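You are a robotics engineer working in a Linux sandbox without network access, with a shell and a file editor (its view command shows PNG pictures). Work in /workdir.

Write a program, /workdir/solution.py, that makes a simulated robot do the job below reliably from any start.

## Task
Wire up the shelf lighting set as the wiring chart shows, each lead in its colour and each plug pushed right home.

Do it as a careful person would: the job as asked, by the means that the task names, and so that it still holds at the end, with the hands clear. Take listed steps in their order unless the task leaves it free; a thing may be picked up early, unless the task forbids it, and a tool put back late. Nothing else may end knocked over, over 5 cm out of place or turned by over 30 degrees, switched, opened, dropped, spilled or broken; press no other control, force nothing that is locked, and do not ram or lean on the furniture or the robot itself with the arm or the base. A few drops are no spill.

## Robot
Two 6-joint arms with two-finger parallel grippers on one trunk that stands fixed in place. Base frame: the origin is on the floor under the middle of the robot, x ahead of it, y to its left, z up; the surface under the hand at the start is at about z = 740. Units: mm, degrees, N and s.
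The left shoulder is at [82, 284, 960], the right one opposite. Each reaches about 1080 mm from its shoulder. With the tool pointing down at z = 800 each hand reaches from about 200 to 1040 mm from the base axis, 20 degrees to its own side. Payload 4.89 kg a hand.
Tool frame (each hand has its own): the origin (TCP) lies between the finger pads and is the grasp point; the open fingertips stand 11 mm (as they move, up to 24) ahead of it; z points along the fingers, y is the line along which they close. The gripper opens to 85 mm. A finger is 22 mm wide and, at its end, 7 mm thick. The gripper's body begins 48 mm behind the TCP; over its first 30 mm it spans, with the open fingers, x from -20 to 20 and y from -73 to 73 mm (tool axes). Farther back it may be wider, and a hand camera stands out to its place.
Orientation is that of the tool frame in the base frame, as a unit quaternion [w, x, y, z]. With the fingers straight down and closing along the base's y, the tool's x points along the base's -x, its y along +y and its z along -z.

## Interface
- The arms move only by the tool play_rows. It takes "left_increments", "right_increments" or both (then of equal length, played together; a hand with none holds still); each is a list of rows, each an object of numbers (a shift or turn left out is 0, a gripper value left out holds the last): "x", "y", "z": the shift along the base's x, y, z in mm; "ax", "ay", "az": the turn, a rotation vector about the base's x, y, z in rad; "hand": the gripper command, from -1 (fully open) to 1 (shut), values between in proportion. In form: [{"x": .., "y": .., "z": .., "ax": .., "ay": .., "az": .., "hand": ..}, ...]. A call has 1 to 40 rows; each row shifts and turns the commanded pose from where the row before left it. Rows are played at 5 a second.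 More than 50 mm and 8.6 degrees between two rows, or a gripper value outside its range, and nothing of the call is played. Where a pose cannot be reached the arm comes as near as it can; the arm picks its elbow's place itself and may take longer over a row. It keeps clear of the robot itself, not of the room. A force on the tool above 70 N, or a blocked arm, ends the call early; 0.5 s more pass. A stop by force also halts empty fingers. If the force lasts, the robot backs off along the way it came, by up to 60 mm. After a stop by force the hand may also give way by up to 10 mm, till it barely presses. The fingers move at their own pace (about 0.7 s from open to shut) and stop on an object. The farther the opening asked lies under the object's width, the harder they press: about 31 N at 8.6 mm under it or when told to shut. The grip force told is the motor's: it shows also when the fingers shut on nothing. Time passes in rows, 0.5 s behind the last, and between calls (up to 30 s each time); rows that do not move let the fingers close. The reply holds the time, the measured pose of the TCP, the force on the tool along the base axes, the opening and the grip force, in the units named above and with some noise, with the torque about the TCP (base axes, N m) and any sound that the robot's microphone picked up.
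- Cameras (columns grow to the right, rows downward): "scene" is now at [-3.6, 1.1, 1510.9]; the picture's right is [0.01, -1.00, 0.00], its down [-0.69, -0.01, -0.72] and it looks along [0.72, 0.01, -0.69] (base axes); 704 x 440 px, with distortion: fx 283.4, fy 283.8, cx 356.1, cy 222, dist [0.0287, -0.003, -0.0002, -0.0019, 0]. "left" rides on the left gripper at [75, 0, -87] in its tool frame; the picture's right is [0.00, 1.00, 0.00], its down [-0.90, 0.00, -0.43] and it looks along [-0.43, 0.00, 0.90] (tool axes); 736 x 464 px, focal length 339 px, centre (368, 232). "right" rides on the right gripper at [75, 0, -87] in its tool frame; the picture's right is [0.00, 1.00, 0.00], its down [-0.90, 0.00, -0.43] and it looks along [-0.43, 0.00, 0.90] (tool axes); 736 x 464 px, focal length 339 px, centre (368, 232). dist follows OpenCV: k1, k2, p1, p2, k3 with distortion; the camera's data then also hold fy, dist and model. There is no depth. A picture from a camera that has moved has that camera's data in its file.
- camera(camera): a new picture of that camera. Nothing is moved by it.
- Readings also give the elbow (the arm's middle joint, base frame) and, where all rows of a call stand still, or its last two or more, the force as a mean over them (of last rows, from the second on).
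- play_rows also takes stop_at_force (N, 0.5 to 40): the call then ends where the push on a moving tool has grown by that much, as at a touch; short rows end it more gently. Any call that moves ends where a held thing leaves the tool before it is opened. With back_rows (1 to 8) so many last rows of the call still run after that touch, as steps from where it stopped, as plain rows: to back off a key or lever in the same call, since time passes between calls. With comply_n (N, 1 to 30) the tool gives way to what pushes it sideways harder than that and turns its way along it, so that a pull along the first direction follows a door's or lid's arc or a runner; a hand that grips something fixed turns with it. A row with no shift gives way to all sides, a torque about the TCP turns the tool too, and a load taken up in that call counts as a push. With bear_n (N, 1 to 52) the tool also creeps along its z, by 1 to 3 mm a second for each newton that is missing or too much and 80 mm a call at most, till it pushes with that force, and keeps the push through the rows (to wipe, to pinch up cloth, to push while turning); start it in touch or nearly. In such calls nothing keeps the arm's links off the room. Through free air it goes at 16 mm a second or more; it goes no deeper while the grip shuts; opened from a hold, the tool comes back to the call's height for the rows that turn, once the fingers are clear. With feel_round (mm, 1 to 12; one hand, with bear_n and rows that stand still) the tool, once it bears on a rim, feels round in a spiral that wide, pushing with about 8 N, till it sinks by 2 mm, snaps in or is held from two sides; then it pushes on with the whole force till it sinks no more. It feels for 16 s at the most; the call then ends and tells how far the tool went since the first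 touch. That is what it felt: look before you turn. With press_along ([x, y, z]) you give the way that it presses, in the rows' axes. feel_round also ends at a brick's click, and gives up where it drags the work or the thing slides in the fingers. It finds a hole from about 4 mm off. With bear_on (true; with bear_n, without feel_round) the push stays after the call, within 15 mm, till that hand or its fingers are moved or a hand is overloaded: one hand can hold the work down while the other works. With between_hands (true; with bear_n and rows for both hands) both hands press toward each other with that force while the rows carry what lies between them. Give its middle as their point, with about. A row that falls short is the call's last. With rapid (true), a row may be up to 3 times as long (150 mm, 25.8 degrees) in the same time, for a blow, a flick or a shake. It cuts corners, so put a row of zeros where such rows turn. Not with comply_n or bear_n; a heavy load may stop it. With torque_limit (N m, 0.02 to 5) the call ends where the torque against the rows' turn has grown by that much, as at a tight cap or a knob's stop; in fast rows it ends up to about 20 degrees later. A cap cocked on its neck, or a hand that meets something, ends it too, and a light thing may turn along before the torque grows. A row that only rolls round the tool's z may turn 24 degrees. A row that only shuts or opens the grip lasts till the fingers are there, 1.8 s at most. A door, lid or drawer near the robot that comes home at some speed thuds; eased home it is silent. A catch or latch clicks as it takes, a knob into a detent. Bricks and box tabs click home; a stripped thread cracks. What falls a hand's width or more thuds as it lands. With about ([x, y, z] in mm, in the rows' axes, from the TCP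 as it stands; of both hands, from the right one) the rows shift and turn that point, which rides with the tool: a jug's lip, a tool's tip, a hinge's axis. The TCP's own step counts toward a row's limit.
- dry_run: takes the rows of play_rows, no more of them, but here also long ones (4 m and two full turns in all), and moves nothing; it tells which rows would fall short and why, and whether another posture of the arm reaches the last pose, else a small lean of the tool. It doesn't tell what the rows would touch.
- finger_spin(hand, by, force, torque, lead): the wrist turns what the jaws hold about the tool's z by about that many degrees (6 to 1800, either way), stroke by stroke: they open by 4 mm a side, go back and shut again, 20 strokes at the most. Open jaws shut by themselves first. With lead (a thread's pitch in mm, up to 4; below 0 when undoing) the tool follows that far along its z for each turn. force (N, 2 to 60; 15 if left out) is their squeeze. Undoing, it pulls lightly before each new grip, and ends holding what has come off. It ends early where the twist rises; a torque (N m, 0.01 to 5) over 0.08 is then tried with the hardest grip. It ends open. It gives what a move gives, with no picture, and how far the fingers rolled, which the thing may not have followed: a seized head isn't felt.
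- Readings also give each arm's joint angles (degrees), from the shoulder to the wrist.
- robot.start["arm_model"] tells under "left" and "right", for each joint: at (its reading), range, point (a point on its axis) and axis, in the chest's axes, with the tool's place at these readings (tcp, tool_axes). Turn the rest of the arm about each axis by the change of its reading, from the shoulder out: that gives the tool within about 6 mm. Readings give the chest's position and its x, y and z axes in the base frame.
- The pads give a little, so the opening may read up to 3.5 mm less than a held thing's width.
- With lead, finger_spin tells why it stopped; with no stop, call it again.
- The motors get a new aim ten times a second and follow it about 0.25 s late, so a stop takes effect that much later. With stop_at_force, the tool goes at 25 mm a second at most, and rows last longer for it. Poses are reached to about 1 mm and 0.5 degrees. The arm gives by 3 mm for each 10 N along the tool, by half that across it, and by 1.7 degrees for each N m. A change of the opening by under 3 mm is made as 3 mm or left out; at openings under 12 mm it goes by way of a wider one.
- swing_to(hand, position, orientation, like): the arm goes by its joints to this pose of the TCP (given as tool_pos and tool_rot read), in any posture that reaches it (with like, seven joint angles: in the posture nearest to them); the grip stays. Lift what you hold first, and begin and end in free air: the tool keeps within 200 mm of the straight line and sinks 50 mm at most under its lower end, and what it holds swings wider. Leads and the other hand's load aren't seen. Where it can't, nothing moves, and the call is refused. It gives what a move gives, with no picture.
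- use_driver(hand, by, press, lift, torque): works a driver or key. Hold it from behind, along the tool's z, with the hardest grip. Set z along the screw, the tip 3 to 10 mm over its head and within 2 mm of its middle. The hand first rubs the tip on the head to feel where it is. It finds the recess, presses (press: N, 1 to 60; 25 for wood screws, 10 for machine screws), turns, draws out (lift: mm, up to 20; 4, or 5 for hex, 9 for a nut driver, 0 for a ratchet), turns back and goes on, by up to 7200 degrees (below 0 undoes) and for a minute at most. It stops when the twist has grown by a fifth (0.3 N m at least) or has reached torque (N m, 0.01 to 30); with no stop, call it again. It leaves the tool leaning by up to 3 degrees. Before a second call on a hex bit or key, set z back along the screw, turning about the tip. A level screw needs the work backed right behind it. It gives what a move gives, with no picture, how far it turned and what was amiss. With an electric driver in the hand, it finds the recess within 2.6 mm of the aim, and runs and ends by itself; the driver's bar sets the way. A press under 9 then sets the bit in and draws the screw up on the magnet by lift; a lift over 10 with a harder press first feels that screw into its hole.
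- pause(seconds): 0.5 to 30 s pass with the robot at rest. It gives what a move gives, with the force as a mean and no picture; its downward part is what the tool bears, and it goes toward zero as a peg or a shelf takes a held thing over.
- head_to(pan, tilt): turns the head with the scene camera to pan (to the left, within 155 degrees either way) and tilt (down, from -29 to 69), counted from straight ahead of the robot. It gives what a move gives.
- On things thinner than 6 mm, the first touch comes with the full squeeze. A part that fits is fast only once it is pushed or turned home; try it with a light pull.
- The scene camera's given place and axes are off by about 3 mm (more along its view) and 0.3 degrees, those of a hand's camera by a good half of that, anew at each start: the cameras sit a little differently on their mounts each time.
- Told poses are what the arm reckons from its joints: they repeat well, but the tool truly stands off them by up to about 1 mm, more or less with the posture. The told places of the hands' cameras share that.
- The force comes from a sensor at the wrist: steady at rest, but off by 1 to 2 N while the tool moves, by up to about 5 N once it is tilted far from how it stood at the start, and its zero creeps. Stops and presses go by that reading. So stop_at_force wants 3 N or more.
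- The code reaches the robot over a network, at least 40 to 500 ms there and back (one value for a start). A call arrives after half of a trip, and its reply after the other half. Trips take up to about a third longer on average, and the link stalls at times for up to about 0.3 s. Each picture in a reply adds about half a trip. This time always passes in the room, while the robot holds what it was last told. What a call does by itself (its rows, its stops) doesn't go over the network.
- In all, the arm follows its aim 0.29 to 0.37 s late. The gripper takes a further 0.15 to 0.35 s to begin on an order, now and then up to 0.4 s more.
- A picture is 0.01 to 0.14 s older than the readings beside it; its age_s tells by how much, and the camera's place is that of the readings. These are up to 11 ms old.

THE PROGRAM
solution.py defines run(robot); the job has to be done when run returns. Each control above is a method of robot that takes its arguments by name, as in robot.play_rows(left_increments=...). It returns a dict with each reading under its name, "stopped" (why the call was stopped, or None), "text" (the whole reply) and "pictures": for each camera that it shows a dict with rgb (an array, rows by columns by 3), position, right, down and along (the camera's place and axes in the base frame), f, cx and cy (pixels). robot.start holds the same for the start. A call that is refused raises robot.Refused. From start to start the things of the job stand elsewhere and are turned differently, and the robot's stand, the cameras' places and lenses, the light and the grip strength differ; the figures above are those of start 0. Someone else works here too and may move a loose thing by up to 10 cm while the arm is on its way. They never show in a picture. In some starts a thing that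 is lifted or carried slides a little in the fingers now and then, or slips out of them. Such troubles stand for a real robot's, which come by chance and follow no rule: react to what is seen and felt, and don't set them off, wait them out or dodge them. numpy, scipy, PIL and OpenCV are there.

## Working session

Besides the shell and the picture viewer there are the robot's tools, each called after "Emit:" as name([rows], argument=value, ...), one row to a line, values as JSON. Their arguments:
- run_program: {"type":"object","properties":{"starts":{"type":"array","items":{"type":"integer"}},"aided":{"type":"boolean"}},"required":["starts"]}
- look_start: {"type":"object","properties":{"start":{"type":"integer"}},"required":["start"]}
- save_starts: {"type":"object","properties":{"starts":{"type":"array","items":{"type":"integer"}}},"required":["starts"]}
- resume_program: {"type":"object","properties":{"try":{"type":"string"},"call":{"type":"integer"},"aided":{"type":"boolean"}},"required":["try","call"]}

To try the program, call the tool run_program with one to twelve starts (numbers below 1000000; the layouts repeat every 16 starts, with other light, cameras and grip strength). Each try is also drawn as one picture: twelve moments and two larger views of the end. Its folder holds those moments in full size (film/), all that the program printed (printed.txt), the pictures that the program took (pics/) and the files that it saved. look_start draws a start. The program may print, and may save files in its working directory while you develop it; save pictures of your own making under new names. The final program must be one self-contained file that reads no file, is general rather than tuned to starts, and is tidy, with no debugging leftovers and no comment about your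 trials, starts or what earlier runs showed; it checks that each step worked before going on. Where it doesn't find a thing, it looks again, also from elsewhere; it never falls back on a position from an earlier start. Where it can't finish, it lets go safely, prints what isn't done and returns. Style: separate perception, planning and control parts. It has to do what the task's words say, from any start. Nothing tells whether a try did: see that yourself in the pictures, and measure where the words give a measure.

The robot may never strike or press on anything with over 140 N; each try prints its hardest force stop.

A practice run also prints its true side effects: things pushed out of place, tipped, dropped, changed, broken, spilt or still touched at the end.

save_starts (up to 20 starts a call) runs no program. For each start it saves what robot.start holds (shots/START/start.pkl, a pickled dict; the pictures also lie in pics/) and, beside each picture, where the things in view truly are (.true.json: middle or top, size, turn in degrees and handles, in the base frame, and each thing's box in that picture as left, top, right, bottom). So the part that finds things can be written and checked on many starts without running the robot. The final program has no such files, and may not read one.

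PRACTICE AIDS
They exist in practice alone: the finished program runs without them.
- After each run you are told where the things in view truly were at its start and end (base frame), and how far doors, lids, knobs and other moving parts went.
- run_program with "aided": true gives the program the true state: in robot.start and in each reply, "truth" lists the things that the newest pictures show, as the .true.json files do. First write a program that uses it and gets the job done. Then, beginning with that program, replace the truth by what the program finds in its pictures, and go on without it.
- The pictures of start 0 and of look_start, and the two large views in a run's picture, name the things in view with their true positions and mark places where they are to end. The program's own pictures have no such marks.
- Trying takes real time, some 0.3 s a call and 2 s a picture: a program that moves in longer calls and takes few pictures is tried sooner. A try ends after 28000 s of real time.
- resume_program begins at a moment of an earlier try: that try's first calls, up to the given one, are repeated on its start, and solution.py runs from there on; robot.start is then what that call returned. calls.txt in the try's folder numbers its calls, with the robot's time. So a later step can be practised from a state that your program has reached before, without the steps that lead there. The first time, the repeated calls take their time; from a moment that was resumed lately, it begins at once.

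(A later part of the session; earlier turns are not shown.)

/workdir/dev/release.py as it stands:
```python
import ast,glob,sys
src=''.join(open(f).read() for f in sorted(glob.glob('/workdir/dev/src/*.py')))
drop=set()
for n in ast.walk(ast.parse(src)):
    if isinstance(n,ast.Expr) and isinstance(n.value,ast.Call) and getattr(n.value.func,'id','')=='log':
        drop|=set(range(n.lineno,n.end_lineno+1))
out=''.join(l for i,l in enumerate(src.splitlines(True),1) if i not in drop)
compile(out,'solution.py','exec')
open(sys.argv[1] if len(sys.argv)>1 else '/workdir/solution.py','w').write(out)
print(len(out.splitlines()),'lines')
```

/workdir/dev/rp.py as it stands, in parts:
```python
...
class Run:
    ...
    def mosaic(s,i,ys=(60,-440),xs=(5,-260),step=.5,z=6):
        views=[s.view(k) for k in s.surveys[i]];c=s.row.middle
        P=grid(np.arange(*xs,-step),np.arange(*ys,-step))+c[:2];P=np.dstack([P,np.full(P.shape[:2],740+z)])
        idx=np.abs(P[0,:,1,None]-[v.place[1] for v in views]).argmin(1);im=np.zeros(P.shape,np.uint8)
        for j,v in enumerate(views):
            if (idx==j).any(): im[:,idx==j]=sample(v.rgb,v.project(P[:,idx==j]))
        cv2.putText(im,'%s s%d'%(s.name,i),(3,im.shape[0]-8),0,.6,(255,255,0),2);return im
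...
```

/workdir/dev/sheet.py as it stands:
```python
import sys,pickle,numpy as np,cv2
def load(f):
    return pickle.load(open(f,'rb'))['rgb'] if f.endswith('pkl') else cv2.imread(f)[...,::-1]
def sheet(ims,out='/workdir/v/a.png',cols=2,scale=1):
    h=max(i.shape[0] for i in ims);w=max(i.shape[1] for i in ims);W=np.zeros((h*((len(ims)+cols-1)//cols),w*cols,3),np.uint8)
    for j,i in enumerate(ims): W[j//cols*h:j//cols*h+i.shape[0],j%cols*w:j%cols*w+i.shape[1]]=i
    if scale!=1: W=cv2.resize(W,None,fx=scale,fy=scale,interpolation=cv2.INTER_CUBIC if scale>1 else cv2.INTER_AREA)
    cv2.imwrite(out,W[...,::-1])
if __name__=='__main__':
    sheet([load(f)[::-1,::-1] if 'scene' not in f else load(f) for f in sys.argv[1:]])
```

Emit:
resume_program(try="032_start304", call=783, aided=true)

```text
start 304: the program ran to its end; ended at 1301 s after 19 calls; force stops 0; side effects: none; picture: runs/046_start304/film.png
truly, at the start (base frame, mm): red lead middle [655.0, 199.0, 743.0]; red plug middle [654.0, 460.0, 746.0], turned 0.0 degrees; red plug middle [657.0, -63.0, 746.0], turned -180.0 degrees; yellow lead middle [864.0, 39.0, 743.0]; yellow plug middle [853.0, 301.0, 746.0], turned 2.0 degrees; yellow plug middle [882.0, -223.0, 746.0], turned -176.0 degrees; blue lead middle [757.0, 51.0, 743.0]; blue plug middle [770.0, 314.0, 746.0], turned -3.0 degrees; blue plug middle [746.0, -212.0, 746.0], turned 177.0 degrees; white lead middle [631.0, 55.0, 743.0]; white plug middle [638.0, 317.0, 746.0], turned -2.0 degrees; white plug middle [623.0, -206.0, 746.0], turned 178.0 degrees; white lead middle [696.0, 18.0, 743.0]; white plug middle [711.0, 279.0, 746.0], turned -4.0 degrees; white plug middle [679.0, -242.0, 746.0], turned 176.0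 degrees; white lead middle [803.0, -123.0, 744.0]
truly, at the end (base frame, mm): red lead middle [758.0, 294.0, 750.0]; red plug middle [881.0, 425.0, 764.0], turned -90.0 degrees; red plug middle [881.0, 155.0, 764.0], turned -90.0 degrees; yellow lead middle [755.0, 242.0, 749.0]; yellow plug middle [883.0, 120.0, 764.0], turned -90.0 degrees; blue lead middle [751.0, 178.0, 748.0]; blue plug middle [883.0, 85.0, 764.0], turned -90.0 degrees; white lead middle [776.0, -98.0, 751.0]; white plug middle [881.0, 50.0, 764.0], turned -90.0 degrees; white lead middle [758.0, -17.0, 748.0]; white plug middle [881.0, -130.0, 764.0], turned -90.0 degrees; white lead middle [780.0, -174.0, 748.0]; white lead middle [777.0, -91.0, 749.0]; white plug middle [881.0, -55.0, 764.0], turned -90.0 degrees; white plug middle [881.0, -204.0, 764.0], turned -90.0 degrees
[16, 16, 16, 16, 16, 16, 16, 16, 16, 16, 15] pairs [(50, -278), (15, -130), (-20, -352), (-55, -204)] spans [328, 145, 332, 149]
x [('r', 881.0), ('y', 883.0), ('b', 883.0), ('r', 881.0), ('y', 883.0), ('b', 883.0), ('w', 881.0), ('w', 881.0), ('w', 881.0), ('w', 881.0), ('w', 881.0), ('w', 881.0), ('w', 881.0), ('w', 881.0)]
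```

Emit:
resume_program(try="032_start305", call=795, aided=true)

```text
start 305: the program ran to its end; ended at 1402 s after 19 calls; force stops 1, the hardest at 70 N; side effects: none; picture: runs/047_start305/film.png
truly, at the start (base frame, mm): red lead middle [636.0, 61.0, 743.0]; red plug middle [645.0, 322.0, 746.0], turned -2.0 degrees; red plug middle [626.0, -200.0, 746.0], turned 178.0 degrees; yellow lead middle [751.0, 142.0, 743.0]; yellow plug middle [776.0, 402.0, 746.0], turned -7.0 degrees; yellow plug middle [738.0, -114.0, 746.0], turned -169.0 degrees; blue lead middle [823.0, 150.0, 743.0]; blue plug middle [863.0, 410.0, 746.0], turned -9.0 degrees; blue plug middle [784.0, -111.0, 746.0], turned 171.0 degrees; white lead middle [757.0, -9.0, 744.0]; white plug middle [752.0, 252.0, 748.0], turned 3.0 degrees; white plug middle [751.0, -270.0, 746.0], turned -180.0 degrees; white lead middle [711.0, -46.0, 743.0]; white plug middle [703.0, 215.0, 746.0], turned 2.0 degrees; white plug middle [718.0, -307.0, 746.0], turned -178.0 degrees; white lead middle [774.0, -114.0, 743.0]
truly, at the end (base frame, mm): red lead middle [758.0, 244.0, 751.0]; red plug middle [881.0, 375.0, 764.0], turned -90.0 degrees; red plug middle [881.0, 105.0, 764.0], turned -90.0 degrees; yellow lead middle [755.0, 195.0, 749.0]; yellow plug middle [883.0, 70.0, 764.0], turned -90.0 degrees; blue lead middle [750.0, 117.0, 750.0]; blue plug middle [883.0, 195.0, 764.0], turned -90.0 degrees; white lead middle [779.0, -145.0, 750.0]; white lead middle [747.0, -96.0, 750.0]; white plug middle [881.0, -180.0, 764.0], turned -90.0 degrees; white lead middle [779.0, -141.0, 752.0]; white plug middle [881.0, -105.0, 764.0], turned -90.0 degrees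; white lead middle [782.0, -236.0, 747.0]; white plug middle [881.0, -70.0, 764.0], turned -90.0 degrees; white plug middle [881.0, -402.0, 764.0], turned -90.0 degrees
[16, 16, 16, 16, 16, 16, 16, 16, 16, 15, 15] pairs [(0, -328), (-35, -180), (-70, -402), (-105, -254)] spans [328, 145, 332, 149]
x [('r', 881.0), ('y', 883.0), ('b', 883.0), ('r', 881.0), ('y', 883.0), ('b', 883.0), ('w', 881.0), ('w', 881.0), ('w', 881.0), ('w', 881.0), ('w', 881.0), ('w', 881.0), ('w', 881.0), ('w', 881.0)]
```

Emit:
resume_program(try="032_start306", call=935, aided=true)

```text
start 306: the program ran to its end; ended at 1678 s after 19 calls; force stops 0; side effects: none; picture: runs/048_start306/film.png
truly, at the start (base frame, mm): red lead middle [681.0, -34.0, 744.0]; red plug middle [717.0, 217.0, 746.0], turned -3.0 degrees; red plug middle [664.0, -290.0, 746.0], turned 168.0 degrees; yellow lead middle [856.0, -38.0, 743.0]; yellow plug middle [843.0, 223.0, 746.0], turned 2.0 degrees; yellow plug middle [869.0, -299.0, 746.0], turned -176.0 degrees; blue lead middle [856.0, 82.0, 743.0]; blue plug middle [862.0, 344.0, 746.0], turned 0.0 degrees; blue plug middle [849.0, -179.0, 748.0], turned -174.0 degrees; white lead middle [652.0, -140.0, 743.0]; white plug middle [657.0, 121.0, 746.0], turned -1.0 degrees; white plug middle [647.0, -401.0, 746.0], turned 179.0 degrees; white lead middle [683.0, -117.0, 743.0]; white plug middle [696.0, 138.0, 747.0], turned -19.0 degrees; white plug middle [694.0, -371.0, 746.0], turned 166.0 degrees; white lead middle [791.0, -218.0, 743.0]
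truly, at the end (base frame, mm): red lead middle [759.0, 178.0, 750.0]; red plug middle [881.0, 55.0, 764.0], turned -90.0 degrees; yellow lead middle [760.0, 154.0, 749.0]; blue lead middle [783.0, 133.0, 756.0]; blue plug middle [883.0, 145.0, 764.0], turned -90.0 degrees; white lead middle [769.0, -214.0, 752.0]; white plug middle [881.0, -50.0, 764.0], turned -90.0 degrees; white plug middle [881.0, -378.0, 764.0], turned -90.0 degrees; white lead middle [796.0, -184.0, 748.0]; white plug middle [881.0, -85.0, 764.0], turned -90.0 degrees; white lead middle [748.0, -222.0, 749.0]; white plug middle [881.0, -155.0, 764.0], turned -90.0 degrees; white lead middle [771.0, -282.0, 748.0]; white plug middle [881.0, -120.0, 764.0], turned -90.0 degrees; white plug middle [881.0, -452.0, 764.0], turned -90.0 degrees
[16, 16, 16, 16, 16, 16, 16, 16, 16, 15, 15] pairs [(-50, -378), (-85, -230), (-120, -452), (-155, -304)] spans [328, 145, 332, 149]
x [('r', 881.0), ('y', 883.0), ('b', 883.0), ('r', 881.0), ('y', 883.0), ('b', 883.0), ('w', 881.0), ('w', 881.0), ('w', 881.0), ('w', 881.0), ('w', 881.0), ('w', 881.0), ('w', 881.0), ('w', 881.0)]
```

Emit:
resume_program(try="032_start307", call=930, aided=true)

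```text
start 307: the program ran to its end; ended at 1601 s after 19 calls; force stops 0; side effects: none; picture: runs/049_start307/film.png
truly, at the start (base frame, mm): red lead middle [678.0, 207.0, 743.0]; red plug middle [693.0, 466.0, 746.0], turned -3.0 degrees; red plug middle [670.0, -53.0, 746.0], turned 178.0 degrees; yellow lead middle [682.0, 120.0, 744.0]; yellow plug middle [685.0, 382.0, 749.0], turned -4.0 degrees; yellow plug middle [678.0, -143.0, 748.0], turned 179.0 degrees; blue lead middle [821.0, 208.0, 743.0]; blue plug middle [762.0, 464.0, 746.0], turned 12.0 degrees; blue plug middle [880.0, -46.0, 746.0], turned 179.0 degrees; white lead middle [650.0, 43.0, 743.0]; white plug middle [643.0, 304.0, 746.0], turned 2.0 degrees; white plug middle [656.0, -218.0, 746.0], turned -178.0 degrees; white lead middle [693.0, -28.0, 743.0]; white plug middle [711.0, 232.0, 746.0], turned -6.0 degrees; white plug middle [685.0, -289.0, 746.0], turned -178.0 degrees; white lead middle [795.0, 96.0, 743.0]
truly, at the end (base frame, mm): red lead middle [764.0, 272.0, 752.0]; red plug middle [881.0, 425.0, 764.0], turned 90.0 degrees; red plug middle [881.0, 155.0, 764.0], turned 90.0 degrees; yellow lead middle [753.0, 239.0, 750.0]; yellow plug middle [883.0, 120.0, 764.0], turned -90.0 degrees; blue lead middle [767.0, 209.0, 751.0]; blue plug middle [883.0, 85.0, 764.0], turned -38.0 degrees; white lead middle [760.0, -14.0, 751.0]; white plug middle [881.0, -130.0, 764.0], turned -90.0 degrees; white lead middle [771.0, -182.0, 750.0]; white lead middle [776.0, -98.0, 753.0]; white plug middle [881.0, 50.0, 764.0], turned -90.0 degrees; white lead middle [757.0, -133.0, 748.0]; white plug middle [881.0, -55.0, 764.0], turned -90.0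 degrees; white plug middle [881.0, -204.0, 764.0], turned -90.0 degrees
[16, 16, 16, 16, 16, 16, 16, 16, 16, 16, 15] pairs [(50, -278), (15, -130), (-20, -352), (-55, -204)] spans [328, 145, 332, 149]
x [('r', 881.0), ('y', 883.0), ('b', 883.0), ('r', 881.0), ('y', 883.0), ('b', 883.0), ('w', 881.0), ('w', 881.0), ('w', 881.0), ('w', 881.0), ('w', 881.0), ('w', 881.0), ('w', 881.0), ('w', 881.0)]
```

Emit:
resume_program(try="032_start308", call=806, aided=true)

```text
start 308: the program ran to its end; ended at 1747 s after 19 calls; force stops 0; side effects: none; picture: runs/050_start308/film.png
truly, at the start (base frame, mm): red lead middle [686.0, 151.0, 743.0]; red plug middle [696.0, 412.0, 746.0], turned -3.0 degrees; red plug middle [677.0, -111.0, 746.0], turned 177.0 degrees; yellow lead middle [797.0, 127.0, 743.0]; yellow plug middle [845.0, 384.0, 746.0], turned 1.0 degrees; yellow plug middle [738.0, -128.0, 746.0], turned 175.0 degrees; blue lead middle [833.0, 142.0, 743.0]; blue plug middle [794.0, 402.0, 746.0], turned 9.0 degrees; blue plug middle [878.0, -117.0, 746.0], turned -176.0 degrees; white lead middle [642.0, -73.0, 743.0]; white plug middle [654.0, 188.0, 746.0], turned -3.0 degrees; white plug middle [630.0, -334.0, 746.0], turned 177.0 degrees; white lead middle [740.0, 16.0, 745.0]; white plug middle [703.0, 273.0, 746.0], turned 12.0 degrees; white plug middle [813.0, -230.0, 748.0], turned -148.0 degrees; white lead middle [822.0, -91.0, 743.0]
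truly, at the end (base frame, mm): red lead middle [759.0, 293.0, 750.0]; red plug middle [881.0, 425.0, 764.0], turned -90.0 degrees; red plug middle [881.0, 155.0, 764.0], turned -90.0 degrees; yellow lead middle [769.0, 267.0, 750.0]; yellow plug middle [883.0, 120.0, 764.0], turned -90.0 degrees; blue lead middle [774.0, 223.0, 758.0]; blue plug middle [883.0, 85.0, 764.0], turned 90.0 degrees; white lead middle [772.0, -107.0, 750.0]; white plug middle [881.0, 50.0, 764.0], turned -90.0 degrees; white lead middle [776.0, -174.0, 749.0]; white lead middle [753.0, -161.0, 748.0]; white plug middle [881.0, -55.0, 764.0], turned -90.0 degrees; white plug middle [881.0, -204.0, 764.0], turned -90.0 degrees; white lead middle [804.0, -3.0, 750.0]; white plug middle [881.0, -130.0, 764.0], turned -90.0 degrees
[16, 16, 16, 16, 16, 16, 16, 16, 16, 15, 15] pairs [(50, -278), (-20, -352), (-55, -204)] spans [328, 332, 149]
x [('r', 881.0), ('y', 883.0), ('b', 884.0), ('r', 881.0), ('y', 883.0), ('b', 883.0), ('w', 881.0), ('w', 881.0), ('w', 881.0), ('w', 881.0), ('w', 881.0), ('w', 881.0), ('w', 881.0)]
```

Emit:
resume_program(try="032_start309", call=869, aided=true)

```text
start 309: the program ran to its end; ended at 1530 s after 19 calls; force stops 0; side effects: none; picture: runs/051_start309/film.png
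truly, at the start (base frame, mm): red lead middle [685.0, -21.0, 743.0]; red plug middle [705.0, 237.0, 746.0], turned -1.0 degrees; red plug middle [678.0, -280.0, 748.0], turned -172.0 degrees; yellow lead middle [757.0, 97.0, 743.0]; yellow plug middle [787.0, 358.0, 746.0], turned -8.0 degrees; yellow plug middle [733.0, -165.0, 749.0], turned 174.0 degrees; blue lead middle [823.0, 30.0, 745.0]; blue plug middle [858.0, 288.0, 746.0], turned 179.0 degrees; blue plug middle [807.0, -224.0, 746.0], turned 19.0 degrees; white lead middle [682.0, -3.0, 743.0]; white plug middle [643.0, 251.0, 746.0], turned -2.0 degrees; white plug middle [740.0, -257.0, 746.0], turned -169.0 degrees; white lead middle [709.0, -192.0, 744.0]; white plug middle [716.0, 58.0, 747.0], turned 22.0 degrees; white plug middle [680.0, -448.0, 746.0], turned 176.0 degrees; white lead middle [817.0, -36.0, 743.0]
truly, at the end (base frame, mm): red lead middle [758.0, 191.0, 750.0]; red plug middle [881.0, 55.0, 763.0], turned -90.0 degrees; yellow lead middle [760.0, 152.0, 749.0]; blue lead middle [771.0, 114.0, 756.0]; white lead middle [776.0, -172.0, 750.0]; white plug middle [881.0, -155.0, 764.0], turned -90.0 degrees; white lead middle [765.0, -128.0, 749.0]; white plug middle [881.0, -85.0, 764.0], turned -90.0 degrees; white lead middle [820.0, -163.0, 760.0]; white plug middle [881.0, -50.0, 764.0], turned -90.0 degrees; white plug middle [881.0, -378.0, 764.0], turned 84.0 degrees; white lead middle [774.0, -291.0, 748.0]; white plug middle [881.0, -120.0, 764.0], turned -90.0 degrees; white plug middle [881.0, -452.0, 764.0], turned -90.0 degrees
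[16, 16, 16, 16, 16, 16, 16, 16, 15, 14, 14] pairs [(-50, -378), (-85, -230), (-120, -452), (-155, -304)] spans [328, 145, 332, 149]
x [('r', 881.0), ('y', 883.0), ('b', 883.0), ('r', 881.0), ('y', 883.0), ('b', 884.0), ('w', 881.0), ('w', 881.0), ('w', 881.0), ('w', 881.0), ('w', 881.0), ('w', 881.0), ('w', 881.0), ('w', 881.0)]
```

```bash
cd /workdir/dev; python release.py; cmp ../solution.py rel_v3.py && echo same; cmp ../solution.py ../runs/035_start319/solution.py && echo "same as tried"
```

```text
2227 lines
same
same as tried
```

```bash
cd /workdir/dev; python - <<'E'
from rp import *
r=Run('032_308')
sheet([r.mosaic(len(r.surveys)-1,step=.62,ys=(420,-430),xs=(12,-250),z=24)],cols=1)
E
cd /workdir; grep -n "^import\|^from" solution.py; grep -n -i "trial\|practice\|debug\|todo\|truth\|pickle\|open(\|start [0-9]\|earlier run" solution.py; grep -c "print(" solution.py; python -c "import ast;ast.parse(open('solution.py').read());print('ok')"; grep -h "Trying anew\|come out\|Couldn't" runs/032_start*/printed.txt runs/035_start*/printed.txt | sed 's/.*: //' | sort | uniq -c; grep -l "Trying anew" runs/032_start*/printed.txt runs/035_start*/printed.txt | wc -l; grep -l "slid" runs/032_start*/printed.txt runs/035_start*/printed.txt
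```

```text
7:import itertools
8:import math
9:from dataclasses import dataclass, replace
11:import cv2
12:import numpy as np
13:from scipy import ndimage
14:from scipy.optimize import linear_sum_assignment
15:from scipy.spatial.transform import Rotation
6
ok
      1 The plug in channel 2 has come out.
      1 the cord is caught.
      3 the cord was caught or slipped.
      3 the fingers didn't shut on the plug alone.
      3 the fingers met something beside the plug.
      5 the plug has slid in the fingers.
      1 the plug isn't where it was seen.
      1 the plug slipped out of the fingers.
      7 there is no room for the fingers.
9
runs/032_start306/printed.txt
runs/032_start307/printed.txt
runs/035_start311/printed.txt
runs/035_start314/printed.txt
runs/035_start319/printed.txt
```

View /workdir/v/a.png

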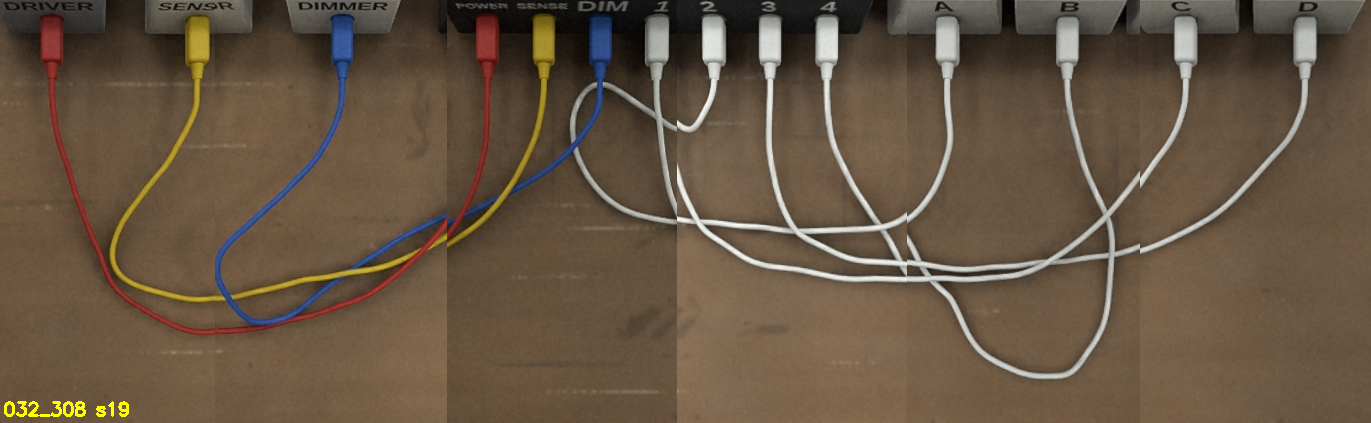

